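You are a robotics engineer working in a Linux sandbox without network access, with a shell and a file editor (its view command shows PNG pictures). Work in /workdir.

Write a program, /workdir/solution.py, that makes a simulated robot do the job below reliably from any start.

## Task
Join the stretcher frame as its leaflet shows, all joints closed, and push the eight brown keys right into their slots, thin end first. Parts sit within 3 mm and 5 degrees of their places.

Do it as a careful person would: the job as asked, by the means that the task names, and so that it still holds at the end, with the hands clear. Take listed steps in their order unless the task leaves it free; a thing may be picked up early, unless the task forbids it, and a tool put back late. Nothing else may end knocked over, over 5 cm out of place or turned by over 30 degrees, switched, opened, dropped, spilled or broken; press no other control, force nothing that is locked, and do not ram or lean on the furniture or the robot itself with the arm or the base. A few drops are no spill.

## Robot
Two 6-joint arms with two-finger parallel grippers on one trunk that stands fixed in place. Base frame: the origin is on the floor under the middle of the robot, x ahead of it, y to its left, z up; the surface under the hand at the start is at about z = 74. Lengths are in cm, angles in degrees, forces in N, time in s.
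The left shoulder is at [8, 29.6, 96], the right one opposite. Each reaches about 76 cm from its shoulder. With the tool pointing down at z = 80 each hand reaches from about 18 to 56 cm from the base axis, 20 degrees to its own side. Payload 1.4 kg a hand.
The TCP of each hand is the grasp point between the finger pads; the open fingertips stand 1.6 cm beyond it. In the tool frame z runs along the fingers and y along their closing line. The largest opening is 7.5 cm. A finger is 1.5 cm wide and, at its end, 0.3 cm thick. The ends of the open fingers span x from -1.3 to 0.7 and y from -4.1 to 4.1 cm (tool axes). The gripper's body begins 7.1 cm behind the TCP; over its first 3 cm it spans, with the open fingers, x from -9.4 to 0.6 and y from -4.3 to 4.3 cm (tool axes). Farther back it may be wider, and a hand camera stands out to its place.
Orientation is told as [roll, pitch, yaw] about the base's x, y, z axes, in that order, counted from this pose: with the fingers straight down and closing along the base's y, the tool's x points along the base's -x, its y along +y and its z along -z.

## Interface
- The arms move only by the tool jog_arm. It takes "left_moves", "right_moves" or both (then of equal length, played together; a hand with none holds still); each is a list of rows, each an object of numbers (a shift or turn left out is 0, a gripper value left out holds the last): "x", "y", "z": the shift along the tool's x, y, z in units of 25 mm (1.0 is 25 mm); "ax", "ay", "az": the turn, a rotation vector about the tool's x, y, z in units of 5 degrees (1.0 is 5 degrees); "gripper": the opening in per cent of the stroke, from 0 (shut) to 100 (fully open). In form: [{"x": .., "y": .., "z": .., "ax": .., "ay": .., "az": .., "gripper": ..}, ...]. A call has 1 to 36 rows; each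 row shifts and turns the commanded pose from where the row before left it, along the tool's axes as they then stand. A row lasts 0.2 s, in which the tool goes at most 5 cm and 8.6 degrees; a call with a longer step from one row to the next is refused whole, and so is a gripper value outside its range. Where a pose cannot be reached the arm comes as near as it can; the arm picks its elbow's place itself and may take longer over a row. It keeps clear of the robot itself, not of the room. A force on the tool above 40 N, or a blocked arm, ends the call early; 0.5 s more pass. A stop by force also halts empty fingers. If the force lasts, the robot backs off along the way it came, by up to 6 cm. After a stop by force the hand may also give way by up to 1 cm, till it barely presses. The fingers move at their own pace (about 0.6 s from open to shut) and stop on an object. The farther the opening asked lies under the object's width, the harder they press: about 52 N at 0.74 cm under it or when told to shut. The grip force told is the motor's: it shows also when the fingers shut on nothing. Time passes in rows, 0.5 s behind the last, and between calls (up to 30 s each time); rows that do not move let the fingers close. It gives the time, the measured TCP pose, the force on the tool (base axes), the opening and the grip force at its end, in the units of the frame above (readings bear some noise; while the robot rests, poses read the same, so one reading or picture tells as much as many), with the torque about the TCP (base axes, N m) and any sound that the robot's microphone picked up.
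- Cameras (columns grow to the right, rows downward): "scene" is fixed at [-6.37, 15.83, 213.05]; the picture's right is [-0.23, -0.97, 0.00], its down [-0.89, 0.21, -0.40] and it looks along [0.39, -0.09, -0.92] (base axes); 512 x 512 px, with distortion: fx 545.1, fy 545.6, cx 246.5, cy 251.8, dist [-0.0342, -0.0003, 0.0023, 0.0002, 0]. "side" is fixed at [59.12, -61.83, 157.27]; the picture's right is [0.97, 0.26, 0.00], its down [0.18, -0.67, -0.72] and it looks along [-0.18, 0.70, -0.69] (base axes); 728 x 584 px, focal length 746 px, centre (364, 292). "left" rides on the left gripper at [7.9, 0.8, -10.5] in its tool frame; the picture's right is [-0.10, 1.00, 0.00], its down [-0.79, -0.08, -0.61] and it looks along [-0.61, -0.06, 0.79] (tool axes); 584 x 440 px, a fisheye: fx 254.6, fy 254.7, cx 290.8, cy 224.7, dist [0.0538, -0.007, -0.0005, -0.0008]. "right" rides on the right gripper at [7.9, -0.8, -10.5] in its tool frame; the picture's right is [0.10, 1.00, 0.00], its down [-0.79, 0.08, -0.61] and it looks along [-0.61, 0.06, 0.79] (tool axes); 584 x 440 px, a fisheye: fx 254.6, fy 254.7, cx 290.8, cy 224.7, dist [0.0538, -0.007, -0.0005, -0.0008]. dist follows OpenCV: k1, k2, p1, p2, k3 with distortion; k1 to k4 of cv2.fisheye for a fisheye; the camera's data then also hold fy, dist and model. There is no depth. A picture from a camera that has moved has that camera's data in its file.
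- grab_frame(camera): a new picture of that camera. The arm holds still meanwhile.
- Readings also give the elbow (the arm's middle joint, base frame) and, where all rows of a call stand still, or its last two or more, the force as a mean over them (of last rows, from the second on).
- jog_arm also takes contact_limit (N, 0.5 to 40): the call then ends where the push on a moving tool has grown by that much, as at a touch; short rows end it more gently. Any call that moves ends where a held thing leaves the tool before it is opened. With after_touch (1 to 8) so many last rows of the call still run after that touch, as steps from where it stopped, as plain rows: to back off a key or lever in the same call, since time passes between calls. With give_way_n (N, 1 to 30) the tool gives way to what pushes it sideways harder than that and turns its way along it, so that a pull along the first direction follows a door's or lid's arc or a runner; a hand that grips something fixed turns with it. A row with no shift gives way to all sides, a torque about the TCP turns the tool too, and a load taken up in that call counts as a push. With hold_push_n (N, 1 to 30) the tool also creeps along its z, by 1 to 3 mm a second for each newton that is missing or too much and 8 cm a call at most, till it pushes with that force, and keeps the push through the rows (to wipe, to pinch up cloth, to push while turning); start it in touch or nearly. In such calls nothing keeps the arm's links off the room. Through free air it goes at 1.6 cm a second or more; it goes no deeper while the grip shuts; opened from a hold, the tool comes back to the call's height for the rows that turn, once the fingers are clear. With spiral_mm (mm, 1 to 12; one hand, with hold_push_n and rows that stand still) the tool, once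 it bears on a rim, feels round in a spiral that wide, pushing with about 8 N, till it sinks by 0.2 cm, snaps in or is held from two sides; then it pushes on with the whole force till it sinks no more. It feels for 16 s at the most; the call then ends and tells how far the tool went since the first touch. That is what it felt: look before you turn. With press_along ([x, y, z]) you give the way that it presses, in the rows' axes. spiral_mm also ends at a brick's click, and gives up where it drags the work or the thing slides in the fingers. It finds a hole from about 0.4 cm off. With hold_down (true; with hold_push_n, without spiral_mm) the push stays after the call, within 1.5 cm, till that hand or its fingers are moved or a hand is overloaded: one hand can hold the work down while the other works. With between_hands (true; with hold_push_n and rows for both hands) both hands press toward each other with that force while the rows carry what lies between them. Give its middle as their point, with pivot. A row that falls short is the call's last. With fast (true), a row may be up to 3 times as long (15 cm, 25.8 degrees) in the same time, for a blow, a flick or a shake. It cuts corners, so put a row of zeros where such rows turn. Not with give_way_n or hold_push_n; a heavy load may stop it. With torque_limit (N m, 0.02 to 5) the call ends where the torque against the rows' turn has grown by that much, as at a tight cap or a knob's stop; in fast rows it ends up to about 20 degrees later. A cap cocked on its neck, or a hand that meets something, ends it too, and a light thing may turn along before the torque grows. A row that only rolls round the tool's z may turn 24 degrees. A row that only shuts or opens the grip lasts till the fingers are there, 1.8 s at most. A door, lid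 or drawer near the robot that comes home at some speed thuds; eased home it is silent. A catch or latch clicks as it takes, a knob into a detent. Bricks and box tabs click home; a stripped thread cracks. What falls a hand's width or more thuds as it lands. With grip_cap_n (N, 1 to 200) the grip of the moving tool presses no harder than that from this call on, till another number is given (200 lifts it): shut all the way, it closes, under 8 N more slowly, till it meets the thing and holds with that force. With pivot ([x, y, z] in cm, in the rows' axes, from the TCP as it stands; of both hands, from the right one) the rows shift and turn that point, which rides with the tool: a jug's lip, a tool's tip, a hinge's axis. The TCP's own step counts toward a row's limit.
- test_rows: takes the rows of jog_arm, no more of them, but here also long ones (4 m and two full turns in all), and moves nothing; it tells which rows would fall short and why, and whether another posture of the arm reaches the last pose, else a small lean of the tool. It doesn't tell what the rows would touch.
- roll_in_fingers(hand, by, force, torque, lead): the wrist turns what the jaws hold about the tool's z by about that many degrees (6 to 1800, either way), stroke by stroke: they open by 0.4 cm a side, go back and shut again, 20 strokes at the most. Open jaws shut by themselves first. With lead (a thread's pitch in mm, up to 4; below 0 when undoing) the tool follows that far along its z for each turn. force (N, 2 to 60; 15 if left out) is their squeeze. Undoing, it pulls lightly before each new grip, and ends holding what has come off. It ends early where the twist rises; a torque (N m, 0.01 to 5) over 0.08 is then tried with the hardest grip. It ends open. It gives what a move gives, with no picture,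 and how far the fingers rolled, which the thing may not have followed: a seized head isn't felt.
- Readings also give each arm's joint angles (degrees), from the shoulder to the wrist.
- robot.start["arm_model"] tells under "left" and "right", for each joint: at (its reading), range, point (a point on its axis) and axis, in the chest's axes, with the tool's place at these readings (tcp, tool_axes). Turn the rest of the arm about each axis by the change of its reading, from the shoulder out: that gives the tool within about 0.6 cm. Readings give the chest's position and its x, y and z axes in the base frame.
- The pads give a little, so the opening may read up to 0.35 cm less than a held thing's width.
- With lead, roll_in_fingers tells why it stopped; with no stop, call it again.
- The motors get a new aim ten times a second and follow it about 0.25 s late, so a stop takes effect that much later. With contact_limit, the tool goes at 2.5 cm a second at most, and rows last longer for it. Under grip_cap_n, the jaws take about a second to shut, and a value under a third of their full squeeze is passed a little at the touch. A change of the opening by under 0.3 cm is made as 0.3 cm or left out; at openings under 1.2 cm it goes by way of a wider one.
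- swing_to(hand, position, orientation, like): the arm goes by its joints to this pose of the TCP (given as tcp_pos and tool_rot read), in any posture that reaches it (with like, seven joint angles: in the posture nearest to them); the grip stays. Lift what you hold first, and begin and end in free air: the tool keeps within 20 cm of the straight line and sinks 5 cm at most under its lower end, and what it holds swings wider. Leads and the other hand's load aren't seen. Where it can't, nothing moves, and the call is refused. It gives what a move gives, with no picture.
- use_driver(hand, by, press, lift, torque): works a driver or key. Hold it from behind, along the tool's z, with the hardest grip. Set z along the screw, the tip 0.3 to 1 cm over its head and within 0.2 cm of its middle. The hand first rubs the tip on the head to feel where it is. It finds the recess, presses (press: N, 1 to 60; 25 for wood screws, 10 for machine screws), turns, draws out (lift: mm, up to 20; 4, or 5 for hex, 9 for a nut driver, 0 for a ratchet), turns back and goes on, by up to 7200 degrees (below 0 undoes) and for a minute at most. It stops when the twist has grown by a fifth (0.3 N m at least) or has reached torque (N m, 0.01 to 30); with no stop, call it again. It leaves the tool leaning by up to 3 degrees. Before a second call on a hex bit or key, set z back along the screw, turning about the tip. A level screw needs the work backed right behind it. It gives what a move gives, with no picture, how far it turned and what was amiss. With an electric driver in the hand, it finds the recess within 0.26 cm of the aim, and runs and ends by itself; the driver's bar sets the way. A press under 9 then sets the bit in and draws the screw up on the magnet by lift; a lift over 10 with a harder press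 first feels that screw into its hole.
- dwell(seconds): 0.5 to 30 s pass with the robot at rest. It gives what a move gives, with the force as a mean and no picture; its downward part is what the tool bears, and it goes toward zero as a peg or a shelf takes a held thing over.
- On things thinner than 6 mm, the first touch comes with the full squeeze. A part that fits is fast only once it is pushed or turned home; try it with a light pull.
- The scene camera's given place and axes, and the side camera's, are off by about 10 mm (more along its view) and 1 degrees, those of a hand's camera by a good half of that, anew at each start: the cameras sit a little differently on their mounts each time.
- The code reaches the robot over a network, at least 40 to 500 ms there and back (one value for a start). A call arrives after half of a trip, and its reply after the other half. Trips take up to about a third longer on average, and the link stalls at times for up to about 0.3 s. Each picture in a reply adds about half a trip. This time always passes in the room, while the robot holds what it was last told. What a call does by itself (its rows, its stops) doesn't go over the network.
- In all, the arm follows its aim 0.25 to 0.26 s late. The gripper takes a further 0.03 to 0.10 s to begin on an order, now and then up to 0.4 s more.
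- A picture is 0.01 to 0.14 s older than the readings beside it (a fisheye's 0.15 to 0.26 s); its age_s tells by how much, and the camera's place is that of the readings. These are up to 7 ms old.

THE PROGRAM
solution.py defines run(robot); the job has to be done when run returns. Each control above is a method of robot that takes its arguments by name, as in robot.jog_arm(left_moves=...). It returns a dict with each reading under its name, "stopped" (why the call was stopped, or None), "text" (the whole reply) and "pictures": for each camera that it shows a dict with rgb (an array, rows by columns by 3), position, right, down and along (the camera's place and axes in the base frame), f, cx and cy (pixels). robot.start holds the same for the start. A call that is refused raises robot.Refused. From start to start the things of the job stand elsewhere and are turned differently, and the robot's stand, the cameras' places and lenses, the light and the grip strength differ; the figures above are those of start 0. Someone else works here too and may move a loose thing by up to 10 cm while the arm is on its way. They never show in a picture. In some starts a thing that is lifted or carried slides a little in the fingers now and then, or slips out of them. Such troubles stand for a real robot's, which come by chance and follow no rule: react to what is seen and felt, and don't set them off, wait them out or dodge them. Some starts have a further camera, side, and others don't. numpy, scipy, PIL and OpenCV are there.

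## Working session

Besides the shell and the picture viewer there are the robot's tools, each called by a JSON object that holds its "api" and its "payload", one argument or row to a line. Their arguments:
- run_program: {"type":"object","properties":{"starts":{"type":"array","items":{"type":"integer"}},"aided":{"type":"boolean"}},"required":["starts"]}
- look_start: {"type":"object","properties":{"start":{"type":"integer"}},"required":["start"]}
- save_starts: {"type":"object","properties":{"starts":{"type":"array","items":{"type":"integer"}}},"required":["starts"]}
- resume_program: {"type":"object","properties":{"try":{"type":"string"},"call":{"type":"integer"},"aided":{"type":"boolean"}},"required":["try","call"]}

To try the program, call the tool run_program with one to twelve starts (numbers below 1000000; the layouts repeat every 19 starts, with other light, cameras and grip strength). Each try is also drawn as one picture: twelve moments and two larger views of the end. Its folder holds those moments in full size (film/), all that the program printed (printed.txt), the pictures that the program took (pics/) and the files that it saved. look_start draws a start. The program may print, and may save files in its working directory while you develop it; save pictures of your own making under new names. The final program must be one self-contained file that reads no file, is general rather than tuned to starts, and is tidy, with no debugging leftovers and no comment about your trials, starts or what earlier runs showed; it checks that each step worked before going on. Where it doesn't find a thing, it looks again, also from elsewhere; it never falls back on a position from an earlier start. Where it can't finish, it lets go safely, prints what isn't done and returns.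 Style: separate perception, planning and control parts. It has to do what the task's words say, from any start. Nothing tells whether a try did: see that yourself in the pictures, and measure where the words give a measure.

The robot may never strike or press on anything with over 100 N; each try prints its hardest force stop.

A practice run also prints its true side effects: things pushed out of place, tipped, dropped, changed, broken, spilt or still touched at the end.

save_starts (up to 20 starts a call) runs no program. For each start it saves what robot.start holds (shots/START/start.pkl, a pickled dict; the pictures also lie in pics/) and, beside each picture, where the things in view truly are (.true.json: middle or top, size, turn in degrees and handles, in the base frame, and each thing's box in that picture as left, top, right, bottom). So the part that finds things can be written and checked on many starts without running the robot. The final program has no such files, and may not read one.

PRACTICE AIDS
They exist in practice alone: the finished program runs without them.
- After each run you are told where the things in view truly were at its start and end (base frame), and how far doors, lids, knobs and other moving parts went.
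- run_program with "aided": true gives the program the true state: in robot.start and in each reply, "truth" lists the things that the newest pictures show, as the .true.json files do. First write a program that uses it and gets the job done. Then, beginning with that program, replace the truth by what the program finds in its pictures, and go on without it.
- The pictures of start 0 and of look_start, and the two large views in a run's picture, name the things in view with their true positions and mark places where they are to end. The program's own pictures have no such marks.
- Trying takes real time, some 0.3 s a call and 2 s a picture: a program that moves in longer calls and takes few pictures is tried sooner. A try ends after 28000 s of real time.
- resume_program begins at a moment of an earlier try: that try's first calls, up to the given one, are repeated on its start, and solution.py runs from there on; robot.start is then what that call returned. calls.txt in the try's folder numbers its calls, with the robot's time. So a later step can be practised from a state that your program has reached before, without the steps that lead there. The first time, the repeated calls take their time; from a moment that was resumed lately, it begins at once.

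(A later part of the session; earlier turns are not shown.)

```bash
cd /workdir && cat dev/fake.py && cat src/55_space.py
```

```text
"""Offline test of planner + job logic: perfect arms, no pictures."""
import sys;sys.path.insert(0,'/workdir/dev')
from lib import *
import traceback
class Fake:
    class Refused(Exception): pass
    def __init__(s,W):
        s.W=W;s.p={h:W.hands[h].reading.copy() for h in HANDS};s.w={h:7.5 for h in HANDS};s.n=0;s.rows=0;s.minm=99
    def jog_arm(s,**k):
        s.n+=1;h='left' if 'left_moves' in k else 'right';K=s.W.hands[h].kinematics;stop=None
        for r in k[h+'_moves']:
            s.rows+=1
            v=np.array([r.get(a,0) for a in('x','y','z','ax','ay','az')])
            assert norm(v[:3])<=2 and norm(v[3:])<=1.72,r
            s.p[h]=s.p[h]@pose(2.5*v[:3],rot(5*v[3:]))
            j=K.solve(s.p[h]);m=np.minimum(j-K.range[:,0],K.range[:,1]-j).min()
            if m<0 or j[2]<32: print('   LIMIT',h,j,s.p[h][:3,3])
            if 'gripper' in r:
                s.w[h]=r['gripper']*.075
                if s.w[h]==0:
                    T=s.W.hands[h].tool
                    if s.mode=='squeeze': s.w[h]=5.7
                    elif s.thing is not None: s.w[h]=2*s.thing.shape.core[1]-.04
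        o={'stopped':stop}
        for a in HANDS:
            o[a+'_tcp_pos']=s.p[a][:3,3];o[a+'_tool_rot']=Rotation.from_matrix(s.p[a][:3,:3]@TOOL_DOWN).as_euler('xyz',degrees=True);o[a+'_grip_width']=s.w[a]
        return o
def pp(p): return f'({p[0,3]:.1f},{p[1,3]:.1f},{yaw_of(p):.0f})'
def nm(W,t): return {LONG:'L',SHORT:'s',BRACE:'b',KEY:'k',RACK:'r'}[t.shape.kind].replace('L','S' if t is max(W.longs,key=lambda b:b.stamp) else 'L')+str(W.all.index(t))
def hd(h):
    z=h.tool[:3,2];return f'at{h.tool[0,3]+1.6*z[0]:.0f} p{np.degrees(np.arcsin(z[0])):.0f} sk{h.skew}'
def go(n,verbose):
    E=load_eyes(n);W=E.world;R=Fake(W);R.mode=None;R.thing=None
    J=Job.__new__(Job);J.eyes,J.world,J.planner=E,W,Planner(E);J.skills=Skills(R,J.planner);J.tries=Counter();J.frame=None;J.checked=J.keying=False;J.tip_sides={}
    looks=[0];ev=[]
    W.joined=[]
    for t_ in W.all: t_.host=None;t_.driven=False;t_.tumbled=False
    def look(c): looks[0]+=1;return namedtuple("V","seen misfits")(W.things,[])
    E.look=look;E.survey=lambda:None
    for b in W.longs+W.pieces:
        if b.facing<1.5:
            tr=[true_pose(t) for t in pickle.load(open(f'/workdir/recs/{n}.pkl','rb'))[1][0][2]['truth']]
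            p=min((p for k,p in tr if k),key=lambda p:norm(p[:2,3]-b.pose[:2,3]))
            if p[:3,0]@b.pose[:3,0]<0: b.pose=b.pose@flat(0,0,0,180)
            b.facing=2
    S=J.skills
    def wrapf(name,f):
        o=getattr(S,name)
        def g(*a,**k):
            t=f(*a);ev.append(t)
            if verbose and t: print('  ',t,flush=True)
            return o(*a,**k)
        setattr(S,name,g)
    def tk(t,h,hold): R.mode=None;R.thing=t;return f'{h[0]}:{nm(W,t)}{pp(t.pose)} {hd(hold)}'
    def sq(f,s,k,g): R.mode='squeeze';return f'{g.name[0]}:sq'
    def pl(b,p): R.mode=None;R.thing=None;return f'{p.name[0]}:PULL {nm(W,b)}{pp(b.pose)} {hd(p.hold)} {p.length}'
    wrapf('take',tk);wrapf('squeeze',sq);wrapf('pull',pl);wrapf('lay',lambda a,w:f'>{pp(w)}');wrapf('slide',lambda *a:'slide');wrapf('enter',lambda *a:'>in')
    on=J.note
    def note(e):
        ev.append('SETBACK '+str(e));str(e)=='dropped' or print('  SETBACK',e,ev[-3:-1],traceback.extract_tb(e.__traceback__)[-1].name,flush=True)
        if J.tries['setback',]>4: raise GiveUp(e)
        on(e)
    J.note=note
    if os.environ.get('ROLL'):
        J.planner.choose_site();b=W.all[int(os.environ['ROLL'])];b.shape=ROLLED[b.shape];b.pose=level(b.pose,rest_height(b.shape))
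        sys.modules['lib'].holes_on_top=lambda v,b:n%2
        wrapf('tip_over',lambda a,w:f'TIP {pp(w)}')
        def stop(): raise GiveUp([e for e in ev])
        J.join=stop
    if os.environ.get('DROP'):
        cnt=[int(os.environ['DROP'])];oc=S.carry;kind=os.environ.get('KIND','bar')
        sys.modules['lib'].holes_on_top=lambda v,b:n%2
        wrapf('tip_over',lambda a,w:f'TIP {pp(w)}')
        def dg(k,g,st): R.mode=None;R.thing=None;print('  DRAG',pp(k.pose),st,flush=True);return 'DRAG'
        wrapf('drag',dg)
        def carry(arm,path):
            b=arm.load
            if (b.shape is KEY)==(kind=='key'):
                cnt[0]-=1
                if cnt[0]<=0 and cnt[0]>-50:
                    for i in np.random.default_rng(n).permutation(len(path)) if kind!='key' else range(len(path)-1,0,-1):
                        sh=ROLLED.get(b.shape,KEY);w=level(path[i]@b.grip,rest_height(sh));sp=J.planner.space(b);c=cells_of(apply(w,footprint(sh)))
                        rm=sp.room()[c].min()
                        if rm>0 and (kind!='key' or rm<.6):
                            arm.move(*path[:i+1]);W.detach(b);b.shape=sh;b.pose=w;cnt[0]=-99;print('  DROPPED',nm(W,b),pp(w),flush=True);raise Setback('dropped')
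            oc(arm,path)
        S.carry=carry
    t=time.time();J.run()
    print(n-19,f'site {pp(J.planner.site)} calls {R.n} looks {looks[0]} rows {R.rows} {time.time()-t:.0f}s takes',sum(':' in e and 'sq' not in e for e in ev),'pulls',sum('PULL' in e for e in ev),'tips',sum('TIP' in e for e in ev),flush=True)
if __name__=='__main__':
    for a in sys.argv[1:]: go(int(a)+19,len(sys.argv)==2)
# ======================================================================================
# Planning: room for the hand, and paths through it
# ======================================================================================

LEAST_MARGIN = 2.0      # to the joints' limits, in a plan
DARING = -1.5           # the margin of a last resort, which also passes things more closely
BLOCKED = 8.0           # the cost of moving a part out of the way first
LOW_LIFT = 1.3          # how high a part is carried over the bare bench
MOST_SLIP = 1.8         # further room under a bar that passes over things, as it may slide down in the fingers
STAND_X, STAND_TOP = 16.0, 93.0     # the room that the robot's own stand takes
HEEL = ((-6.6, -4.8), (-8.1, -5.2), (-9.6, -5.5))       # x and z along the rear edge of a finger's root


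def hand_outline():
    """Points on the shut hand, and the side to which each one goes as the fingers open."""
    rows = []
    depths, *columns = np.array(FINGER_SECTIONS).T
    for (k, z), side in itertools.product(enumerate((1.6, 1.3, 0.9, 0.5, 0.1, -0.5, -1.1, -1.8, -2.5, -3.2, -3.8, -4.5, -5.2)), (1, -1)):
        x0, x1, inner, outer = (np.interp(z, depths, column) for column in columns)
        rows += [(x, side * outer, z, side) for x in np.linspace(x0, x1, 1 if k % 2 else int((x1 - x0) / 1.3) + 2)]
    rows += [(x, side * y, z, side) for (x, z), y, side in itertools.product(HEEL, (0.4, 1.6, 2.8), (1, -1))]
    body = lattice((-9.8, -6.2, -2.6, 1), (-4.7, -1.6, 1.6, 4.7), [-6.8], [0])
    wrist = lattice((-11, -4.5, 2), (-6, 0, 6), (-13, -21), [0])
    camera = lattice((6, 10.5), (-3, 0, 3), (-8.3, -14), [0])
    rows = np.vstack([rows, body, wrist, camera])
    return rows[:, :3], rows[:, 3:] * (0, 0.5, 0)


HAND_POINTS, HAND_SPREAD = hand_outline()


def hand_at(tools, openings):
    """Points on the hand at each pose."""
    local = HAND_POINTS + np.asarray(openings)[..., None, None] * HAND_SPREAD
    return local @ np.swapaxes(tools[..., :3, :3], -1, -2) + tools[..., None, :3, 3]


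def in_reach(hand, tools):
    """The poses, drawn toward the arm's base as far as its elbow and wrist need, and kept off the robot's stand."""
    inward = unit((hand.kinematics.base - tools[..., :3, 3]) * (1, 1, 0))
    for _ in range(20):
        joints = hand.joints_for(tools)
        tools = shifted(tools, 0.4 * inward * ((joints[..., 2:3] < 39) | (joints[..., 3:4] > hand.kinematics.range[3, 1] - 2)))
    points = hand_at(tools, hand.opening)
    nearest = np.where(points[..., 2] < STAND_TOP, points[..., 0], np.inf).min(-1)
    return shifted(tools, np.maximum(STAND_X - nearest, 0)[..., None] * (1, 0, 0))


class Space:
    """Height maps of what is in the way: hard for what stays, soft for what may be there, loose for the parts."""

    def __init__(self, terrain, loose=(), fixed=(), shunned=()):
        self.bench, self.things, self.shunned = terrain.bench, list(loose), shunned
        self.soft = cv2.dilate(terrain.top, disc(2))
        self.hard = np.minimum(self.soft, SURE_HEIGHT)
        self.hard[MAP_X < STAND_X] = STAND_TOP
        self.loose = np.full_like(self.hard, TABLE_Z)
        self.labels = np.zeros(self.hard.shape, np.int32)
        for thing in fixed:
            self.draw(self.hard, thing, 0)
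        for index, thing in enumerate(loose):
            self.draw(self.loose, thing, 1 << index)
        self.tight = cv2.erode(self.hard, disc(1))

    def draw(self, heights, thing, label):
        margin = 0 if thing.shape is RACK else 0.25
        for block in apply(thing.pose, thing.shape.corners[thing.shape.material != HOLE]):
            hull = cv2.convexHull(np.stack(cells_of(block)[::-1], 1))
            mask = cv2.fillConvexPoly(np.zeros(heights.shape, np.uint8), hull, 1)
            mask = cv2.polylines(mask, [hull], True, 1, 2 if margin else 1) > 0
            heights[mask] = np.maximum(heights[mask], block[:, 2].max() + margin)
            self.labels[mask] |= label

    def rate(self, hand, tools, openings, least=LEAST_MARGIN):
        """The cost of having the tool at each pose, and the loose things that it would touch, as bits."""
        margins = np.minimum(hand.margins(tools), hand.margins(shifted(tools, 3 * UP)) + 1)
        cost, touched = np.full(margins.shape, np.inf), np.zeros(margins.shape, np.int32)
        ok = margins >= least
        points = hand_at(tools[ok], np.broadcast_to(openings, margins.shape)[ok])
        cells, z = cells_of(points), points[..., 2]
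        touched[ok] = np.bitwise_or.reduce(np.where(z < self.loose[cells], self.labels[cells], 0), -1)
        doubtful = (z < self.soft[cells]).mean(-1)
        cost[ok] = np.where((z < (self.tight if least == DARING else self.hard)[cells]).any(-1), np.inf,
                            2 * (doubtful > 0) + 20 * doubtful + (np.maximum(10 - margins[ok], 0) / 6) ** 2)
        for failed in (tool for other, tool in self.shunned if other is hand):
            apart = np.abs(tools - failed)
            cost += 4 * np.exp(-apart[..., :2, 3].sum(-1) / 5 - apart[..., :3, :3].sum((-2, -1)))
        return cost + BLOCKED * (touched != 0) + 10 * (least == DARING), touched

    def rate_holds(self, hand, poses, holds, least=LEAST_MARGIN):
        """Like rate, for each of the holds on a part at each of the poses."""
        cost, touched = self.rate(hand, poses[..., None, :, :] @ holds.tools, holds.openings, least)
        return cost + holds.costs, touched

    def free_holds(self, hand, poses, holds, least=LEAST_MARGIN):
        """The cost of the holds that touch nothing at these poses."""
        cost, touched = self.rate_holds(hand, poses, holds, least)
        return np.where(touched, np.inf, cost)

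    def named(self, bits):
        return [thing for index, thing in enumerate(self.things) if bits >> index & 1]

    def room(self):
        """The distance from each cell to the nearest thing."""
        free = np.maximum(self.hard, self.loose) <= TABLE_Z
        return cv2.distanceTransform(free.astype(np.uint8), cv2.DIST_L2, 5) * CELL

    def rise(self, points, clearance, heights=None):
        """How far each row of points must rise to clear what lies under it."""
        cells = cells_of(points)
        under = np.maximum(self.hard, self.loose)[cells] if heights is None else heights[cells]
        return (under + clearance - points[..., 2]).max(-1)

    def travel(self, hand, target, opening):
        """Poses for the empty hand on its way to the target, by its joints and over everything."""
        start, end = hand.joints, hand.kinematics.solve(hand.reading_for(target))
        count = int(max(np.abs(end - start).max() / 8, norm(target[:3, 3] - hand.tool[:3, 3]) / 3)) + 2
        tools = np.array([hand.tool_at(joints) for joints in np.linspace(start, end, count)])
        points = hand_at(tools, max(opening, hand.opening))
        way = np.r_[0, np.cumsum(np.linalg.norm(np.diff(tools[:, :3, 3], axis=0), axis=1))]
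        doubt = np.minimum(self.rise(points, 1.0, self.soft), np.minimum(way, way[-1] - way))
        lifts = maximum_filter1d(np.maximum(self.rise(points, 1.5), 0), 3)
        return list(in_reach(hand, shifted(tools, np.maximum(lifts, doubt)[:, None] * UP))) + [target]

    def carry(self, hand, thing, goal):
        """Poses for the hand that take the thing in it to right above a goal, or None if there is no way."""
        to_tool, start = inverse(thing.grip), thing.pose
        base = hand.kinematics.base
        first, last = hand.joints, hand.joints_for(goal @ to_tool)
        expected = (last - first)[[0, 5]] @ hand.kinematics.axes[[0, 5], 2]
        turn = expected + wrap(yaw_of(goal) - yaw_of(start) - expected)
        tilt = rot_vector(level(start, 0)[:3, :3].T @ start[:3, :3])
        ends = np.array([start[:2, 3], goal[:2, 3]])
        vias = [ends.mean(0)] + list(base[:2] + lattice((30, 36, 42), (-18, -12, -6, 0, 6)) * (1, np.sign(base[1])))
        sway = 0.12 * np.abs(footprint(thing.shape)[:, 0])
        clearances = [(1.0 + sway, 16), (0.0, 41)] + [(1.0 + sway + MOST_SLIP, 0)] * (thing.shape is not KEY)
        options = []
        for via, (clearance, risk) in itertools.product(vias, clearances):
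            legs = np.linalg.norm(ends - via, axis=1)
            spin = abs(turn) / 6
            for share in (0, 1) if via is not vias[0] else (0,):
                marks = np.cumsum([0, legs[0] + spin * (1 - share) / 2, spin * share, legs[1] + spin * (1 - share) / 2])
                marks += np.arange(4) * 1e-3
                steps = np.linspace(0, marks[-1], int(marks[-1] / 1.5) + 2)
                x, y = (np.interp(steps, marks, (a, b, b, c)) for a, b, c in zip(ends[0], via, ends[1]))
                yaw = yaw_of(start) + turn * np.interp(steps, marks, (0, (1 - share) / 2, (1 + share) / 2, 1))
                tilts = Rotation.from_rotvec(np.outer(1 - steps / marks[-1], tilt), degrees=True).as_matrix()
                poses = flat(x, y, TABLE_Z, yaw)
                poses[:, :3, :3] = poses[:, :3, :3] @ tilts
                load = apply(poses, footprint(thing.shape))
                over = np.maximum(self.hard, self.loose)[cells_of(load)] > TABLE_Z
                lifts = np.maximum(self.rise(load, LOW_LIFT + over * clearance), self.rise(hand_at(poses @ to_tool, hand.opening), 0.9))
                lifts = maximum_filter1d(lifts, 7)
                lifts[0], lifts[-1] = (max(lift, p[2, 3] + 0.8 - TABLE_Z) for lift, p in zip(lifts[[0, -1]], (start, goal)))
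                tools = shifted(poses, lifts[:, None] * UP) @ to_tool
                doubt = (self.rise(load + lifts[:, None, None] * UP, 0, self.soft) > 0).sum()
                smooth = np.abs(np.diff(hand.joints_for(tools), axis=0)).max() < 40
                if smooth and hand.margins(tools).min() >= -1 and load[..., 0].min() > STAND_X + 2:
                    options.append((marks[-1] + 6 * lifts.max() + 30 * doubt + risk, list(tools)))
        return min(options, key=lambda option: option[0])[1] if options else None
```

```bash
cd /workdir && cat src/50_holds.py
```

```text
# ======================================================================================
# Planning: the frame's layout and the ways to take hold of its parts
# ======================================================================================

FRAME_DEPTH = BAR_WIDTH + 2 * SHORT_HALF        # from the stamped bar's middle to the other long bar's
STAGING_GAP = TENON_LENGTH + 0.6                # how far from home a part is laid down before it is slid in
LEAST_WAIT = FRAME_DEPTH + 2 * STAGING_GAP      # where the other long bar leaves just enough room for that
KEY_HOME, KEY_ENTRY, KEY_READY = 2.4, 1.6, -1.2     # depths of a key's tip in its slot
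KEY_CAUGHT = 0.22                                   # a tip that is seen this deep has found its slot
KEY_STUCK = 0.8                                     # a key that jams this deep stays there by itself
KEY_HELD = 1.2                                      # from here on the jaws can span the key and its bar
KEY_SPAN = BAR_WIDTH + 2 * KEY_HALF - KEY_HOME
KEY_PINCH = np.array([-2.0, 0, -0.18])          # where the fingertips hold a key
KEY_SLANT = 7.0                                 # the second key of a corner passes the first at this angle

SHALLOW, TIPPING = 1.3, 62.0    # a bar on its side is held this near its top, and let go at this tilt
PALM = lattice(np.linspace(-9.4, 0.6, 11), np.linspace(-4.3, 4.3, 7), [-6.8])       # in the tool frame
LENS = np.array([[7.9, 0.0, -10.5]])
FINGERTIPS = np.array([0.1, 0, 1.6])

# Homes in the stamped bar's frame; the slots of the short bars face inward.
SHORT_HOMES = [flat(side * CORNER_AT, FRAME_DEPTH / 2, 0, side * 90) for side in (1, -1)]
BRACE_HOMES = [flat(0, FRAME_DEPTH / 2, 0, yaw) for yaw in (90, -90)]
CLOSING_HOME = flat(0, FRAME_DEPTH, 0, 180)

Hold = namedtuple("Hold", "tool opening cost skew final", defaults=[True])      # final: fit to join the part with
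Zone = namedtuple("Zone", "pose half")


class Holds:
    """A family of tool poses in a part's frame, as arrays."""

    def __init__(self, holds):
        self.holds = holds
        self.tools, self.openings, self.costs, self.skews, self.finals = (np.array(column) for column in zip(*holds))

    def __getitem__(self, index):
        return self.holds[index]


def tool_at(tip, flip, pitch, skew):
    """The tool with its fingertips about a point: pitched about its closing line, then skewed about the part's x."""
    matrix = rot((skew, 0, 0)) @ rot((0, pitch, 0)) @ rot((0, 0, flip)) @ TOOL_DOWN
    return pose(tip - matrix @ FINGERTIPS, matrix)


def tip_drop(pitch, skew, opening):
    """How far the fingertips' lowest corner lies under their middle."""
    return 0.6 * abs(np.sin(np.radians(pitch))) + (opening / 2 + 0.3) * abs(np.sin(np.radians(skew)))


def headroom(shape, points):
    """How high the lowest of these points that lie over a bar is above it."""
    over = (np.abs(points[:, :2]) < shape.core[:2] + 0.3).all(1)
    return (points[over, 2] - shape.core[2]).min(initial=np.inf)


def bar_hold(shape, depth, at, flip, pitch, skew):
    """A hold with the fingertips this far under a bar's top, or as far as the hand's body and its camera allow.

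    A skewed hold bears on the far top edge and low on the near face; the bar then rolls flat against the pads.
    """
    sine, cosine = np.sin(np.radians(abs(skew))), np.cos(np.radians(skew))
    opening = 2 * shape.core[1] * cosine + 2.7 * sine + (1.2 if skew else 1.6)
    height = shape.core[2] - depth + tip_drop(pitch, skew, opening)
    held = tool_at(np.array([at, 0, height]), flip, pitch, 0)
    lack = max(0.2 - headroom(shape, apply(held, PALM)), 1.8 - headroom(shape, apply(held, LENS)), 0)
    aside = (0.35 - height) * np.tan(np.radians(skew))
    cost = 0.08 * abs(at) + (pitch / 30) ** 2 + (skew / 12) ** 2 + lack
    if depth - lack < (2.6 if skew else min(depth, 2.0)):
        cost = np.inf
    return Hold(tool_at(np.array([at, aside, height + lack]), flip, pitch, skew), opening, cost, skew)


def key_hold(flip, pitch, skew):
    """Keys are held by the head, with the fingertips hardly under their lower face."""
    tip = KEY_PINCH + tip_drop(pitch, 0, 0) * UP
    return Hold(tool_at(tip, flip, pitch, skew), 3.2, (pitch / 9) ** 2 + (skew / 12) ** 2, skew, not skew)


@functools.cache
def holds_for(shape):
    """The upright holds on a part, and all holds: those once for each skew, in the same order."""
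    if shape is KEY:
        holds = [key_hold(flip, pitch, skew) for skew in (0, 8, -8, 16, -16, 23, -23)
                 for flip in (0, 180) for pitch in (0, 7, -7, 14, -14)]
    else:
        places = (0, 3, -3, 4.5, -4.5) if shape.kind is LONG else (0, 1.5, -1.5, 5, -5)
        shallow = [SHALLOW] * (shape is not shape.kind)
        holds = [bar_hold(shape, depth, at, flip, pitch, skew) for skew in (0, 8, -8, 15, -15, 21, -21)
                 for depth in [2 * shape.core[2] - (0.5 if skew else 0.7)] + shallow for at in places for flip in (0, 180)
                 for pitch in (0, 12, -12, 24, -24, 35, -35, 45, -45)]
    return Holds([hold for hold in holds if not hold.skew]), Holds(holds)


@functools.cache
def key_shifts():
    """Holds on a key's ends or its middle, by which it is taken out of a tight place and laid down in the open."""
    holds = []
    for flip, pitch in lattice((0, 180), (0, 8, -8, 16, -16, 24, -24)):
        height, cost = KEY_PINCH[2] + tip_drop(pitch, 0, 0), 10 + (pitch / 12) ** 2
        holds += [Hold(tool_at(np.array([at, 0, height]), flip, pitch, 0), 3.0, cost + abs(at), 0, False)
                  for at in (-1.2, -0.6, 0, 0.6)]
        holds += [Hold(flat(0, 0, 0, 90) @ tool_at(np.array([at, 0, height]), flip, pitch, 0), 2 * KEY_HALF + 1.3,
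                       cost + 1 + 3 * abs(at), 0, False) for at in (0, 0.25, -0.25, 0.5, -0.5)]
    return Holds(holds)


@functools.cache
def hooks_for(shape):
    """Shut fingers laid over a bar's far top edge, or a tenon's, to draw it nearer."""
    edges = [(at, *shape.core[1:], flip) for flip in (0, 180)
             for at in ((0, 6, -6, 12, -12, 18, -18) if shape.kind is LONG else (0, 5.5, -5.5))]
    if shape.kind is not LONG:
        edges += [(at, *shape.corners[1, :, 1:].max(0), flip) for at, flip in ((8.3, 0), (-8.3, 180))]
    hooks = []
    for (at, half, top, flip), side, lean, pitch in itertools.product(edges, (1, -1), range(30, 63, 4),
                                                                      (0, 15, -15, 30, -30)):
        tool = tool_at(np.array([at, side * half, top]), flip, pitch, side * lean)
        tool = tool @ pose((0, 0.45 * np.sign(tool[2, 1]), 1.0))
        if headroom(shape, apply(tool, HAND_POINTS[HAND_POINTS[:, 2] < -1])) > 0.15:
            cost = (lean / 30) ** 2 + (pitch / 30) ** 2 + 0.06 * (shape.core[0] - abs(at))
            hooks.append(Hold(tool, 0.0, cost, side * lean))
    return Holds(hooks)


@functools.cache
def key_touches():
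    """Shut fingertips set on a key, to drag it."""
    return Holds([Hold(tool_at(np.array([at, 0, KEY_THICK / 2]), flip, pitch, skew), 0.0,
                       abs(at) + (pitch / 15) ** 2 + (skew / 15) ** 2, skew)
                  for at, flip, pitch, skew in lattice((0, -1.6, 1.6), range(0, 360, 45), (0, 15, -15), (0, 15, -15))])


def tipped(shape, side, angle):
    """How a bar moves, in its own frame, as it is tipped to one side over its lower edge."""
    edge = shape.core * (0, side, -1)
    return pose(edge, rot((-side * angle, 0, 0))) @ pose(-edge)


@functools.cache
def squeezes_for(corner):
    """Jaws across a key that is home and its bar, in the key's frame; corner is the side of a key to keep clear of."""
    holds = []
    for flip, pitch, skew in itertools.product((90, -90), (0, 12, -12, 22, -22), (0, 7, -7, 13, -13)):
        turn = flat(0, 0, 0, 90)
        tool = turn @ tool_at(np.zeros(3), flip - 90, pitch, skew)
        if tool[1, 0] * corner < 0 and tool[1, 2] * corner < -0.01:
            continue
        aside = -corner * (0.25 if tool[1, 0] * corner > 0 else 0.5)
        inner = -KEY_SPAN / 2 * tool[2, 1] * np.sign(tool[0, 1])
        tool = shifted(tool, (KEY_SPAN / 2 - KEY_HALF, aside, tip_drop(pitch, 0, 0) - 0.55 - inner))
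        holds.append(Hold(tool, 7.5, (pitch / 15) ** 2 + (skew / 7) ** 2 + abs(aside), skew))
    return Holds(holds)


class Slot:
    """A key slot. corner is the side, in the key's frame, on which the corner's first key stands (0: it is the first)."""

    def __init__(self, bar, at):
        self.bar, self.at = bar, at
        self.corner = np.sign(at) if bar.shape is SHORT else 0

    def key_at(self, depth, slanted=False):
        """The pose of a key whose tip is this deep in the slot."""
        tip = flat(self.at, BAR_WIDTH / 2 - depth, 0, -90 + slanted * self.corner * KEY_SLANT)
        return self.bar.pose @ tip @ pose((-KEY_HALF, 0, 0))

    def tip_of(self, key):
        """Where a key's tip is: its depth, and how far it is to the side and above."""
        return apply(inverse(self.key_at(0)) @ key.pose, (KEY_HALF, 0, 0)) - (KEY_HALF, 0, 0)

    def tilt_of(self, key):
        """How far a key is pitched against the slot."""
        return abs(np.degrees(np.arcsin(key.pose[:3, 0] @ self.bar.pose[:3, 2])))

    def meets(self, key):
        """Whether a key's tip is at the slot's mouth or beyond it."""
        depth, aside, above = self.tip_of(key)
        return -0.5 < depth < KEY_HOME + 0.7 and abs(aside) < 1.2 and abs(above) < 0.9

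    def holds(self, key):
        """Whether a key is so far in the slot that it stays there by itself."""
        depth, aside, above = self.tip_of(key)
        in_line = abs(aside - 0.2 * self.corner) < 0.45 and abs(above) < 0.45 and self.tilt_of(key) < 7
        return KEY_HELD < depth < KEY_HOME + 0.7 and in_line

    def seats(self, key):
        """Whether a key looks to be right in, and straight."""
        return self.tip_of(key)[0] > KEY_HOME - 0.2 and abs(difference(key.pose, self.key_at(KEY_HOME))[5]) < 3.2


def slots_of(longs, shorts):
    """The eight slots in the leaflet's order."""
    return ([Slot(bar, side * LONG_SLOT_AT) for bar in longs for side in (1, -1)]
            + [Slot(bar, side * SHORT_SLOT_AT) for bar in shorts for side in (1, -1)])


@functools.cache
def footprint(shape):
    """Points that cover a part's underside."""
    points = []
    for block in shape.corners[shape.material != HOLE]:
        (x0, y0, z), (x1, y1, _) = block.min(0), block.max(0)
        points.append(lattice(np.linspace(x0, x1, int((x1 - x0) / 1.3) + 2), (y0, 0, y1), [z]))
    return np.vstack(points)


def zones_at(shape, where, margin=0.3):
    """The areas that must be free to lay a bar down at this pose: its own, and that of the fingers."""
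    return [Zone(where, shape.half[:2] + margin), Zone(where, np.array([5.5, 3.6]) + margin)]


def within(points, zones):
    """For each row of points, whether any of them lies in a zone."""
    hit = np.zeros(points.shape[:-2], bool)
    for zone in zones:
        hit |= (np.abs(apply(inverse(zone.pose), points)[..., :2]) < zone.half).all(-1).any(-1)
    return hit
```

```bash
cd /workdir && cat src/75_skills.py
```

```text
# ======================================================================================
# Control: looking, taking, laying down, sliding and keying
# ======================================================================================

PARKED = {"left": pose((18, 52, 97), TOOL_DOWN), "right": pose((18, -52, 97), TOOL_DOWN)}
LIGHT_GRIP, KEY_GRIP, FIRM_GRIP = 3.0, 12.0, 25.0
TOUCH = 18.0            # a rise in force that friction alone doesn't give
LOWEST_TIP = TABLE_Z + 0.15
HOVER, PRELOAD = 0.3, 0.35      # how high a bar is lined up, and how far under the bench it is then told to be


def backed_off(tool, height):
    """The tool drawn back along its fingers till their tips are at this height."""
    lowest = hand_at(tool, 4.0)[:, 2].min()
    return tool @ pose((0, 0, -max(height - lowest, 0) / max(-tool[2, 2], 0.5)))


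def top_of(thing):
    return thing.pose[2, 3] + thing.shape.half[2]


class Skills:
    """The single acts of the job. Each checks its outcome and raises a Setback if that is wrong."""

    def __init__(self, robot, planner):
        self.planner, self.eyes, self.world = planner, planner.eyes, planner.world
        self.arms = {name: Arm(robot, self.world, name) for name in HANDS}
        self.aimed = []     # the hand and the pose that it was last sent to

    def park(self, *names):
        """Takes hands to the robot's sides, out of the way and out of the fixed camera's view."""
        for arm in map(self.arms.get, names):
            if norm(arm.tool[:3, 3] - PARKED[arm.name][:3, 3]) < 6:
                continue
            if self.eyes.terrain is None:
                arm.move(PARKED[arm.name])
            else:
                arm.move(*self.planner.space().travel(arm.model, PARKED[arm.name], arm.opening))

    def reach(self, name, tool, opening):
        """Brings an empty hand to a pose."""
        self.park(*(other for other in HANDS if other != name))
        arm = self.arms[name]
        self.aimed = [(arm.model, tool)]
        arm.move(*self.planner.space().travel(arm.model, tool, opening), opening=opening)
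        return arm

    def survey(self):
        self.park(*HANDS)
        self.eyes.survey()

    def view(self, points, normal=UP, names=HANDS, height=86.0):
        """Looks at points of a face with a hand's camera."""
        name, tool = self.planner.viewpoint(points, normal, names, height)
        self.reach(name, tool, FULL_OPENING)
        return self.eyes.look(name)

    def hover(self, name, opening, thing, over, tolerance):
        """Brings a hand to the pose that over() gives for the thing, and corrects it by what the camera shows."""
        planned = thing.pose
        arm = self.reach(name, shifted(over(), 1.5 * UP), opening)
        for again in (False, True, True):
            if thing in self.eyes.look(name).misfits and thing.shown >= 25 and thing not in self.world.joined:
                self.world.lose(thing)
            moved = difference(thing.pose, planned)
            if thing.lost or norm(moved[:3]) > 1.2 or norm(moved[3:]) > 10:
                raise Setback("the part has moved")
            off = norm(difference(over(), arm.tool)[:2])
            arm.steer(over(), shift=0.1, turn=0.5)
            if off < (2 if again else 1) * tolerance:
                break
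        return arm

    @staticmethod
    def descend(arm, tool, tolerance):
        for _ in range(2):
            arm.steer(tool, speed=0.8, shift=tolerance, turn=0.6, contact_limit=TOUCH)
            miss = difference(tool, arm.tool)[:3]
            if norm(miss) < 0.4:
                break
            if arm.lead[:3] @ unit(miss) > 0.8:
                raise Setback("the fingers are blocked")

    def take(self, thing, name, hold):
        """Closes a hand on a part."""
        is_key = thing.shape is KEY
        height = top_of(thing) + 0.6
        if thing in self.world.joined and is_key:
            height = BAR_TOP + 0.3
        arm = self.hover(name, hold.opening, thing, lambda: backed_off(thing.pose @ hold.tool, height),
                         0.0 if is_key else 0.3)
        tool = thing.pose @ hold.tool
        self.descend(arm, shifted(tool, max(LOWEST_TIP - hand_at(tool, hold.opening)[:, 2].min(), 0) * UP),
                     0.07 if is_key else 0.15)
        arm.grip(0, KEY_GRIP if is_key else FULL_FORCE)
        self.world.attach(thing, arm.model)
        self.world.seat(thing, (0.05, 0.05, 0.04, 1, 1, 3) if is_key else (0.04, 0.05, 0.08, 1, 0.5, 0.5))
        if not is_key and (thing.tumbled or not hold.skew):
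            self.feel_side(arm)
        self.check_grip(arm)
        return arm

    @staticmethod
    def feel_side(arm):
        """A bar is higher than wide, so the opening tells whether it lies on its side."""
        bar = arm.load
        for shape in (bar.shape.kind, ROLLED[bar.shape.kind]):
            if -0.13 < arm.opening - 2 * shape.core[1] < 0.06:
                bar.tumbled = False
                if shape is not bar.shape:
                    bar.shape = shape
                    raise Setback("the bar lies on another face")

    @staticmethod
    def grips(arm):
        return -0.5 < arm.opening - 2 * arm.load.shape.core[arm.load.gripped_axis] < 0.6

    def check_grip(self, arm):
        if not self.grips(arm):
            raise Setback("the part is not between the fingers")

    def look_at_load(self, arm, doubt=0.08):
        """Sees how the part lies in the fingers; it may have slid."""
        self.check_grip(arm)
        thing = arm.load
        self.world.loosen([thing], doubt * np.array([1, 0.25, 1, 5, 20, 5]), arm.tool)
        if thing not in self.eyes.look(arm.name).seen and thing.shape is not KEY:
            self.set_down(arm, shifted(arm.tool, self.drop_of(thing) * UP), 0.8)
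            raise Setback("the part has slid in the fingers")

    def drop_of(self, thing):
        """How far a part in the hand must rise to rest on what is under it."""
        return min(self.planner.space(thing).rise(apply(thing.pose, footprint(thing.shape)), 0.0), 0.0)

    @staticmethod
    def rise_of(arm):
        """How far a key in the hand must rise to clear the bars; a bar stays low."""
        return max(BAR_TOP + 1 - arm.load.pose[2, 3], 0) if arm.load.shape is KEY else 0.0

    def lift(self, arm):
        tool = shifted(arm.tool, (1.5 if arm.load.shape is KEY else 0.9) * UP)
        arm.move(in_reach(arm.model, tool), speed=0.8)
        self.look_at_load(arm)

    def carry(self, arm, path):
        self.aimed = [(arm.model, path[-1])]
        arm.move(*path, speed=2.5, turn=6.0)
        self.look_at_load(arm)

    def lay(self, arm, where):
        """Lowers the part in the hand to a pose on the bench and lets go."""
        thing = arm.load
        tool = where @ inverse(thing.grip)
        tool = shifted(tool, max(LOWEST_TIP - hand_at(tool, arm.opening)[:, 2].min(), 0.04) * UP)
        arm.steer(shifted(tool, max(thing.pose[2, 3] - where[2, 3], 0.5) * UP), shift=0.1, turn=0.4, tries=2)
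        self.set_down(arm, tool, 0.15)

    def set_down(self, arm, tool, doubt):
        """Lowers the hand to a pose, or till the part in it stands, and lets go."""
        thing = arm.load
        try:
            arm.steer(tool, speed=0.8, shift=0.12, turn=0.6, tries=2, contact_limit=TOUCH)
        except Setback:
            doubt = 0.8
        self.let_go(arm)
        self.world.loosen([thing], doubt * np.array([1, 1, 1.5, 13, 13, 20 if thing.shape is KEY else 5]))
        self.world.rest([thing], rest_height(thing.shape))
        self.withdraw(arm, top_of(thing))

    def let_go(self, arm, gap=1.3):
        arm.grip(arm.opening + gap)
        self.world.detach(arm.load)

    def withdraw(self, arm, top):
        """Draws the fingers back from a part, and sees how it lies."""
        arm.move(backed_off(arm.tool, top + 1.5), speed=1.5)
        self.eyes.look(arm.name)

    def pull(self, bar, plan):
        """Lays the shut fingers over a bar's far edge and draws it nearer."""
        arm = self.hover(plan.name, 0.0, bar, lambda: shifted(bar.pose @ plan.hold.tool, 1.3 * UP), 0.2)
        way = -np.sign(plan.hold.skew) * bar.pose[:3, 1]
        arm.nudge(-1.3 * UP, 0.5)
        self.world.put(bar, plan.result, (1, 1, 0.003, 0.02, 0.02, 6))
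        bar.tumbled = True
        arm.nudge(0.5 * way - 1.3 * UP, 0.4)
        arm.nudge(plan.length * way, 0.6)
        arm.nudge(5 * UP)
        self.eyes.look(arm.name)

    def drag(self, key, grasp, step):
        """Sets the shut fingertips on a key and drags it over the bench."""
        arm = self.hover(grasp.name, 0.0, key, lambda: backed_off(key.pose @ grasp.hold.tool, BAR_TOP + 0.3), 0.0)
        self.descend(arm, key.pose @ grasp.hold.tool, 0.1)
        arm.press_to(arm.model.reading[2, 3], PRELOAD)
        self.world.put(key, shifted(key.pose, step), (0.7, 0.7, 0.003, 0.02, 0.02, 12))
        arm.shove(step)
        arm.relax()
        self.withdraw(arm, BAR_TOP)

    def rake(self, frame, grasp, way):
        """Sweeps the shut fingertips low over the bench; the next sweep will go another way."""
        start, *_, end = way @ grasp.hold.tool
        arm = self.reach(grasp.name, backed_off(start, BAR_TOP + 1.5), 0.0)
        self.planner.shunned.append((arm.model, start))
        self.descend(arm, start, 0.15)
        arm.nudge((end - start)[:3, 3], 0.5)
        if frame:
            self.jolt(frame)
        self.withdraw(arm, BAR_TOP)

    def tip_over(self, arm, where, side):
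        """Tips the bar in the hand, which lies on its side, over its edge and lets it fall upright."""
        bar = arm.load
        shape, to_tool = bar.shape, inverse(bar.grip)
        tools = [where @ tipped(shape, side, angle) @ to_tool for angle in np.linspace(0, TIPPING, 6)]
        arm.move(*shifted(tools, LOW_LIFT * UP), speed=1.5, turn=5.0)
        with contextlib.suppress(Setback):
            arm.steer(tools[-1], speed=0.5, shift=0.12, turn=1.0, contact_limit=TOUCH)
        self.let_go(arm, 0.5)
        bar.shape, bar.tumbled, bar.facing = shape.kind, True, min(bar.facing, 1.0)
        self.world.put(bar, level(where @ tipped(shape, side, 90), BAR_Z), (1, 1, 0.003, 0.02, 0.02, 4))
        arm.move(arm.tool @ pose((0, 0, -4)), speed=0.6)
        arm.move(in_reach(arm.model, shifted(arm.tool, 5 * UP)), speed=1.5)
        self.eyes.look(arm.name)

    def jolt(self, frame):
        """Something has touched the frame: it may have moved as a whole, and each bar by itself."""
        bars = [bar for bar in frame.bars() if not bar.holder]
        self.world.loosen(bars, (0.15, 0.15, 0, 0, 0, 0.4))
        for bar in bars:
            self.world.loosen([bar], (0.1, 0.1, 0, 0, 0, 0.4))

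    def slide(self, frame, bar, grasp):
        """Slides a bar that lies before its joints home along the bench."""
        arm = self.take(bar, grasp.name, grasp.hold)
        floor = arm.model.reading[2, 3]
        self.eyes.look(arm.name)
        if frame.entered(bar):
            arm.press_to(floor, PRELOAD)
            self.ease(arm, frame)
        else:
            self.thread(arm, frame, floor)
        for gap in (0.5, 0.0, 0.0):
            before = frame.misfit(bar).gap
            if before > gap + 0.25:
                self.glide(arm, frame, gap)
                if frame.misfit(bar).gap > max(before - 0.15, 0.7):
                    break
        arm.relax()
        if bar is frame.closing:
            self.square_up(arm, frame)
        else:
            self.straighten(arm, frame)
        self.leave_bar(arm)

    def thread(self, arm, frame, floor):
        """Gets the tenons into the mortises; where one misses, it draws the bar in the hand back and tries anew."""
        bar = arm.load
        for _ in range(2 if bar is frame.closing else 3):
            self.line_up(arm, frame, floor)
            self.ease(arm, frame)
            self.glide(arm, frame, ENTERED - 0.6)
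            if not frame.entered(bar) and frame.misfit(bar).gap < ENTERED:
                self.glide(arm, frame, 0.7)
            if frame.entered(bar):
                return
            slack = max(arm.opening - 2 * bar.shape.core[1], 0)
            arm.relax()
            arm.shove((max(TENON_LENGTH + 0.2 - frame.misfit(bar).gap, 0.2) + slack) * frame.stamped.pose[:3, 1])
            arm.relax()
            arm.grip(0)
            self.world.seat(bar, (0.04, 0.02, 0.08, 0.3, 0.5, 0.3))
            self.jolt(frame)
            self.world.loosen(frame.pieces, (0.1, 0.3, 0, 0, 0, 1), frame.stamped.pose)
            self.look_at_load(arm)
        raise Setback("a tenon does not go in")

    def press(self, frame, bar, grasp, farther):
        """Presses the joined frame shut by one of its long bars, and pushes it so much farther."""
        arm = self.take(bar, grasp.name, grasp.hold)
        self.square_up(arm, frame, farther)
        self.leave_bar(arm)

    def square_up(self, arm, frame, farther=0.0):
        """Pushes the long bar in the hand against the rest, and shifts it along itself till the frame is square."""
        bar = arm.load
        others = [other for other in frame.bars() if other is not bar]
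        arm.grip(0, LIGHT_GRIP)
        self.world.seat(bar, (0.04, 0.02, 0.08, 0.3, 0.5, 0.3))
        self.settle(arm)
        push = max(frame.widest_gap(), 0) + 0.1 + farther
        for _ in range(5 + int(farther)):
            arm.shove(bar.pose[:3, :3] @ (frame.racking(), min(push, 1.0), 0), bar.pose[:3, 1])
            self.settle(arm)
            self.world.loosen([bar], (0.08, 0, 0, 0, 0, 0), bar.pose)
            self.world.shift(others, max(-frame.misfit(frame.closing).gap, 0) * bar.pose[:3, 1])
            frame.link_pieces()
            self.world.loosen(others, (0.15, 0.2, 0, 0, 0, 0.6), bar.pose)
            for piece in frame.pieces:
                self.world.loosen([piece], (0.05, 0.1, 0, 0, 0, 1.0), piece.pose)
            self.jolt(frame)
            self.eyes.look(arm.name)
            push = max(push - 1.0, 0.05)
            if any(other.lost for other in others):
                raise Setback("the frame has moved")
            if abs(frame.racking()) < 0.08 and push < 0.1:
                break
        arm.relax()

    def leave_bar(self, arm):
        bar = arm.load
        self.let_go(arm)
        self.world.loosen([bar], (0.05, 0.05, 0.1, 1, 1, 0.3))
        self.world.rest([bar], BAR_Z)
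        self.withdraw(arm, BAR_TOP)

    def line_up(self, arm, frame, floor):
        """Sets the bar in the hand down right before its joints. floor is the height read while it lies on the bench."""
        bar, bias = arm.load, 0.0
        for _ in range(3):
            for again in (False, True, True):
                tool = shifted(frame.mouth(bar), HOVER * UP - bias * frame.stamped.pose[:3, 0]) @ inverse(bar.grip)
                if again and (arm.tool - tool)[:3, 3] @ frame.stamped.pose[:3, 1] > 0.8:
                    raise Setback("the frame has moved")
                arm.steer(tool, speed=0.6, turn=0.4)
                self.look_at_load(arm, 0.02)
                if abs(frame.off_line(bar) + bias) < 0.08:
                    break
            aimed = frame.off_line(bar)
            arm.press_to(floor, PRELOAD / (2 if bar is frame.closing else 1))
            self.settle(arm)
            if abs(frame.off_line(bar)) < 0.12:
                break
            bias = np.clip(frame.off_line(bar) - aimed, -0.2, 0.2)
            arm.nudge((PRELOAD + HOVER) * UP)

    def ease(self, arm, frame):
        """Loosens the grip, so that the bar lies flat on the bench whatever the wrist does.

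        A piece is then kept pressed down lightly; the closing bar is left free, to be pushed by one finger.
        """
        bar = arm.load
        if bar is frame.closing:
            self.let_go(arm, 0.4)
            self.world.rest([bar], BAR_Z)
            way, slack = -frame.stamped.pose[:3, 1], arm.opening / 2 - bar.shape.half[1]
            arm.nudge((slack + 0.1) * way + HOVER * UP, 0.2)
            self.world.shift([bar], max((arm.tool - bar.pose)[:3, 3] @ way - slack, 0) * way)
            self.world.attach(bar, arm.model)
            self.world.loosen([bar], (0.02, 0.05, 0, 0, 0, 0.3), arm.tool)
        else:
            arm.grip(0, LIGHT_GRIP)
            self.settle(arm)

    def settle(self, arm):
        self.world.loosen([arm.load], (0.015, 0.02, 0.1, 1, 2, 0.3), arm.tool)
        self.world.rest([arm.load], BAR_Z)

    def step_to(self, arm, where):
        """The level step of the tool that takes the bar in it to a pose."""
        return difference(where @ inverse(level(arm.load.pose, BAR_Z)) @ arm.tool, arm.tool)

    def glide(self, arm, frame, gap):
        """Moves the bar in the hand over the bench till it is this far from home, and sees where it has got to."""
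        bar, stamped = arm.load, frame.stamped
        way, across = -unit(stamped.pose[:3, 1] * (1, 1, 0)), unit(stamped.pose[:3, 0] * (1, 1, 0))
        for _ in range(10):
            step, misfit = self.step_to(arm, frame.place_of(bar, gap)), frame.misfit(bar)
            ahead = misfit.gap - gap
            if ahead < 0.06:
                break
            stride = 0.25 if misfit.gap > TENON_LENGTH - 0.1 else 0.6
            guided = bar is frame.closing and misfit.gap < TENON_LENGTH - 0.7
            aside = 0 if guided else -0.5 * np.clip(frame.off_line(bar), -0.3, 0.3) * min(ahead / 0.25, 1)
            turn = 0 if bar is frame.closing else 0.4 * step[5]
            arm.nudge(np.r_[min(ahead + 0.05, stride) * way + aside * across, 0, 0, turn], 0.25)
            self.settle(arm)
        pushed = [other for other in frame.bars() if other is not bar] if bar is frame.closing else [stamped]
        beyond = max(-frame.misfit(bar).gap, 0)
        frame.keep_solid()
        self.world.shift(pushed, beyond * way)
        self.world.loosen(pushed, (0.05, 0.3, 0, 0, 0, 0.8), stamped.pose)
        self.jolt(frame)
        self.eyes.look(arm.name)
        frame.keep_solid()
        if stamped.lost:
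            raise Setback("the frame has moved")

    def straighten(self, arm, frame):
        """Swings a piece that is home about its joint till it stands square."""
        piece = arm.load
        for _ in range(3):
            near, far = frame.tenons(piece)
            if abs(far) < 0.07:
                break
            joint = frame.place_of(piece, 0)[:3, 3] - (SHORT_HALF + 1) * frame.stamped.pose[:3, 1]
            swing = pose(joint) @ flat(0, 0, 0, np.degrees(far / (2 * SHORT_HALF + 3.2))) @ pose(-joint)
            arm.nudge(self.step_to(arm, swing @ level(piece.pose, BAR_Z)), 0.3)
            self.settle(arm)

    def aim(self, arm, slot, offset):
        """Brings the tip of the key in the hand to just before its slot; gives the step that is still to be made.

        The joints stick, so the height that counts is the mean of those after a swing up and a swing down.
        """
        key = arm.load

        def miss():
            return apply(slot.key_at(-0.3), (KEY_HALF, *offset)) - apply(key.pose, (KEY_HALF, 0, 0))

        step = miss()
        for _ in range(3):
            arm.wiggle(step, 0.25, 2)
            first = miss()[2]
            arm.wiggle(np.zeros(3), -0.25, 1)
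            self.eyes.look(arm.name)
            step = np.r_[miss()[:2], (first + miss()[2]) / 2]
            if norm(step) < 0.2:
                break
        return step

    def gauge(self, arm, frame, slot):
        """Sees where the key in the hand has got to after it has pushed on a slot's bar."""
        self.jolt(frame)
        self.world.loosen([slot.bar], (0, 0.2, 0, 0, 0, 0.6), slot.bar.pose)
        self.world.loosen([arm.load], (0.05, 0.02, 0.05, 0.5, 2, 0.5), arm.tool)
        self.eyes.look(arm.name)
        self.check_grip(arm)

    def enter(self, arm, frame, slot):
        """Puts the key in the hand part way into its slot, and leaves it there."""
        key = arm.load
        if slot.tip_of(key)[0] < 0:
            ready = slot.key_at(KEY_READY, True)
            arm.steer(shifted(ready, (key.pose[2, 3] - ready[2, 3]) * UP) @ inverse(key.grip), shift=0.15, turn=1, tries=2)
            self.descend(arm, ready @ inverse(key.grip), 0.15)
        for aside, above in ((0, 0.05), (-0.1, -0.2), (0.1, 0.3)):
            if slot.tip_of(key)[0] <= KEY_CAUGHT:
                self.seek(arm, frame, slot, (aside * (slot.corner or 1) - 0.04 * slot.corner, above))
            if slot.tip_of(key)[0] > KEY_CAUGHT:
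                self.follow_slot(arm, frame, slot)
            if slot.holds(key) or not self.draw_out(arm, frame, slot):
                self.leave_key(arm, slot)
                return self.withdraw(arm, BAR_TOP)
            if frame.openness() > 1.2:
                break
        raise Setback("a key does not go in")

    def seek(self, arm, frame, slot, offset):
        """Feels for a slot's mouth with the tip of the key in the hand; a firm grip keeps the key from yielding."""
        key = arm.load
        arm.grip(0, FIRM_GRIP)
        self.look_at_load(arm)
        if norm(apply(inverse(key.grip), FINGERTIPS) - KEY_PINCH) > 0.55 or slot.tilt_of(key) > 4.5:
            raise Setback("the key has shifted in the fingers")
        arm.nudge(self.aim(arm, slot, offset), 0.2)
        way, aside = slot.key_at(0)[:3, :2].T
        arm.grope(way, 0.4 * aside, 0.42)
        self.gauge(arm, frame, slot)

    def follow_slot(self, arm, frame, slot):
        """Works a key that has found its slot on, for as long as it gains; a light grip lets it follow the slot."""
        key, before = arm.load, 0.0
        arm.grip(0, LIGHT_GRIP)
        depth, _, above = slot.tip_of(key)
        while before + KEY_CAUGHT < depth < KEY_ENTRY - 0.3:
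            lower = above - 0.07 - np.clip(above - 0.07, -0.15, 0.15)
            arm.wiggle((KEY_ENTRY + 0.15 - depth) * slot.key_at(0, True)[:3, 0] - lower * UP, 0.18, 5)
            self.gauge(arm, frame, slot)
            before, (depth, _, above) = depth, slot.tip_of(key)

    def draw_out(self, arm, frame, slot):
        """Works the key in the hand back till its tip is clear of the slot; tells whether it has come out."""
        key, before = arm.load, np.inf
        depth = slot.tip_of(key)[0]
        while slot.meets(key) and depth < before - 0.3:
            arm.relax()
            arm.wiggle(-(depth + 1.1) * slot.key_at(0, True)[:3, 0], 0.15 * (depth > KEY_CAUGHT), 3)
            self.gauge(arm, frame, slot)
            before, depth = depth, slot.tip_of(key)[0]
        return not slot.meets(key) or depth < KEY_STUCK

    def leave_key(self, arm, slot):
        """Lets go of a key that sticks in its slot."""
        key = arm.load
        arm.relax()
        self.let_go(arm, 0.6)
        where = inverse(slot.bar.pose) @ key.pose
        self.world.tie(key, slot.bar, slot.bar.pose @ level(where, 0), (0.1, 0.1, 0.05, 1, 2, 2))

    def squeeze(self, frame, slot, key, grasp):
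        """Closes the jaws across a key and its bar, which pushes the key home; tells whether they met the key."""
        spare = (KEY_HOME - slot.tip_of(key)[0]) / 2

        def tool(back):
            return slot.key_at(KEY_HOME) @ pose((-back, 0, 0)) @ grasp.hold.tool

        arm = self.hover(grasp.name, FULL_OPENING, slot.bar, lambda: backed_off(tool(spare), BAR_TOP + 0.5), 0.15)
        self.descend(arm, tool(spare), 0.1)
        arm.steer(tool(0), speed=0.4, tries=1)
        arm.grip(0, 2 * LIGHT_GRIP)
        span = arm.grip(0, FIRM_GRIP)
        arm.grip(span + 1.0)
        self.jolt(frame)
        met = span > KEY_SPAN - 0.5
        if met:
            depth = min(KEY_HOME + KEY_SPAN - span * abs(grasp.hold.tool[0, 1]), KEY_HOME)
            self.world.tie(key, slot.bar, slot.key_at(depth), (0.06, 0.06, 0.03, 1, 1, 2))
            key.driven = depth > KEY_HOME - 0.15
        else:
            self.world.unsettle(key)
        self.withdraw(arm, BAR_TOP)
        return met

    def recover(self, frame):
        """After a setback: puts down whatever a hand still holds, and raises the hands."""
        for arm in self.arms.values():
            for _ in range(3):
                if arm.load and self.grips(arm):
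                    with contextlib.suppress(Setback):
                        self.put_down(arm, frame)
            thing = arm.load
            if thing:
                self.world.lose(thing)
                arm.grip(max(arm.opening, 2 * thing.shape.half[1]) + 0.8)
            if hand_at(arm.tool, arm.opening)[:, 2].min() < BAR_TOP + 1:
                if frame:
                    self.jolt(frame)
                try:
                    self.withdraw(arm, BAR_TOP)
                except Setback:
                    arm.move(in_reach(arm.model, shifted(arm.tool, 5 * UP)), speed=1.5)

    def put_down(self, arm, frame):
        thing = arm.load
        for slot in frame.slots if frame and thing.shape is KEY else ():
            if slot.holds(thing) or not self.draw_out(arm, frame, slot):
                return self.leave_key(arm, slot)
        if thing.pose[2, 3] > rest_height(thing.shape) + 0.35:
            try:
                arm.move(in_reach(arm.model, shifted(arm.tool, (0.5 + self.rise_of(arm)) * UP)), speed=1.5)
                where, path, _ = Route(self.planner, thing).destination(arm.name, False)
                self.carry(arm, path)
                return self.lay(arm, where)
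            except Setback:
                if not arm.load or not self.grips(arm):
                    raise
                return self.set_down(arm, shifted(arm.tool, self.drop_of(thing) * UP), 0.3)
        arm.relax()
        self.let_go(arm, 0.8)
        self.world.loosen([thing], (0.3, 0.3, 0.3, 3, 3, 3))
        self.world.rest([thing], rest_height(thing.shape))
```

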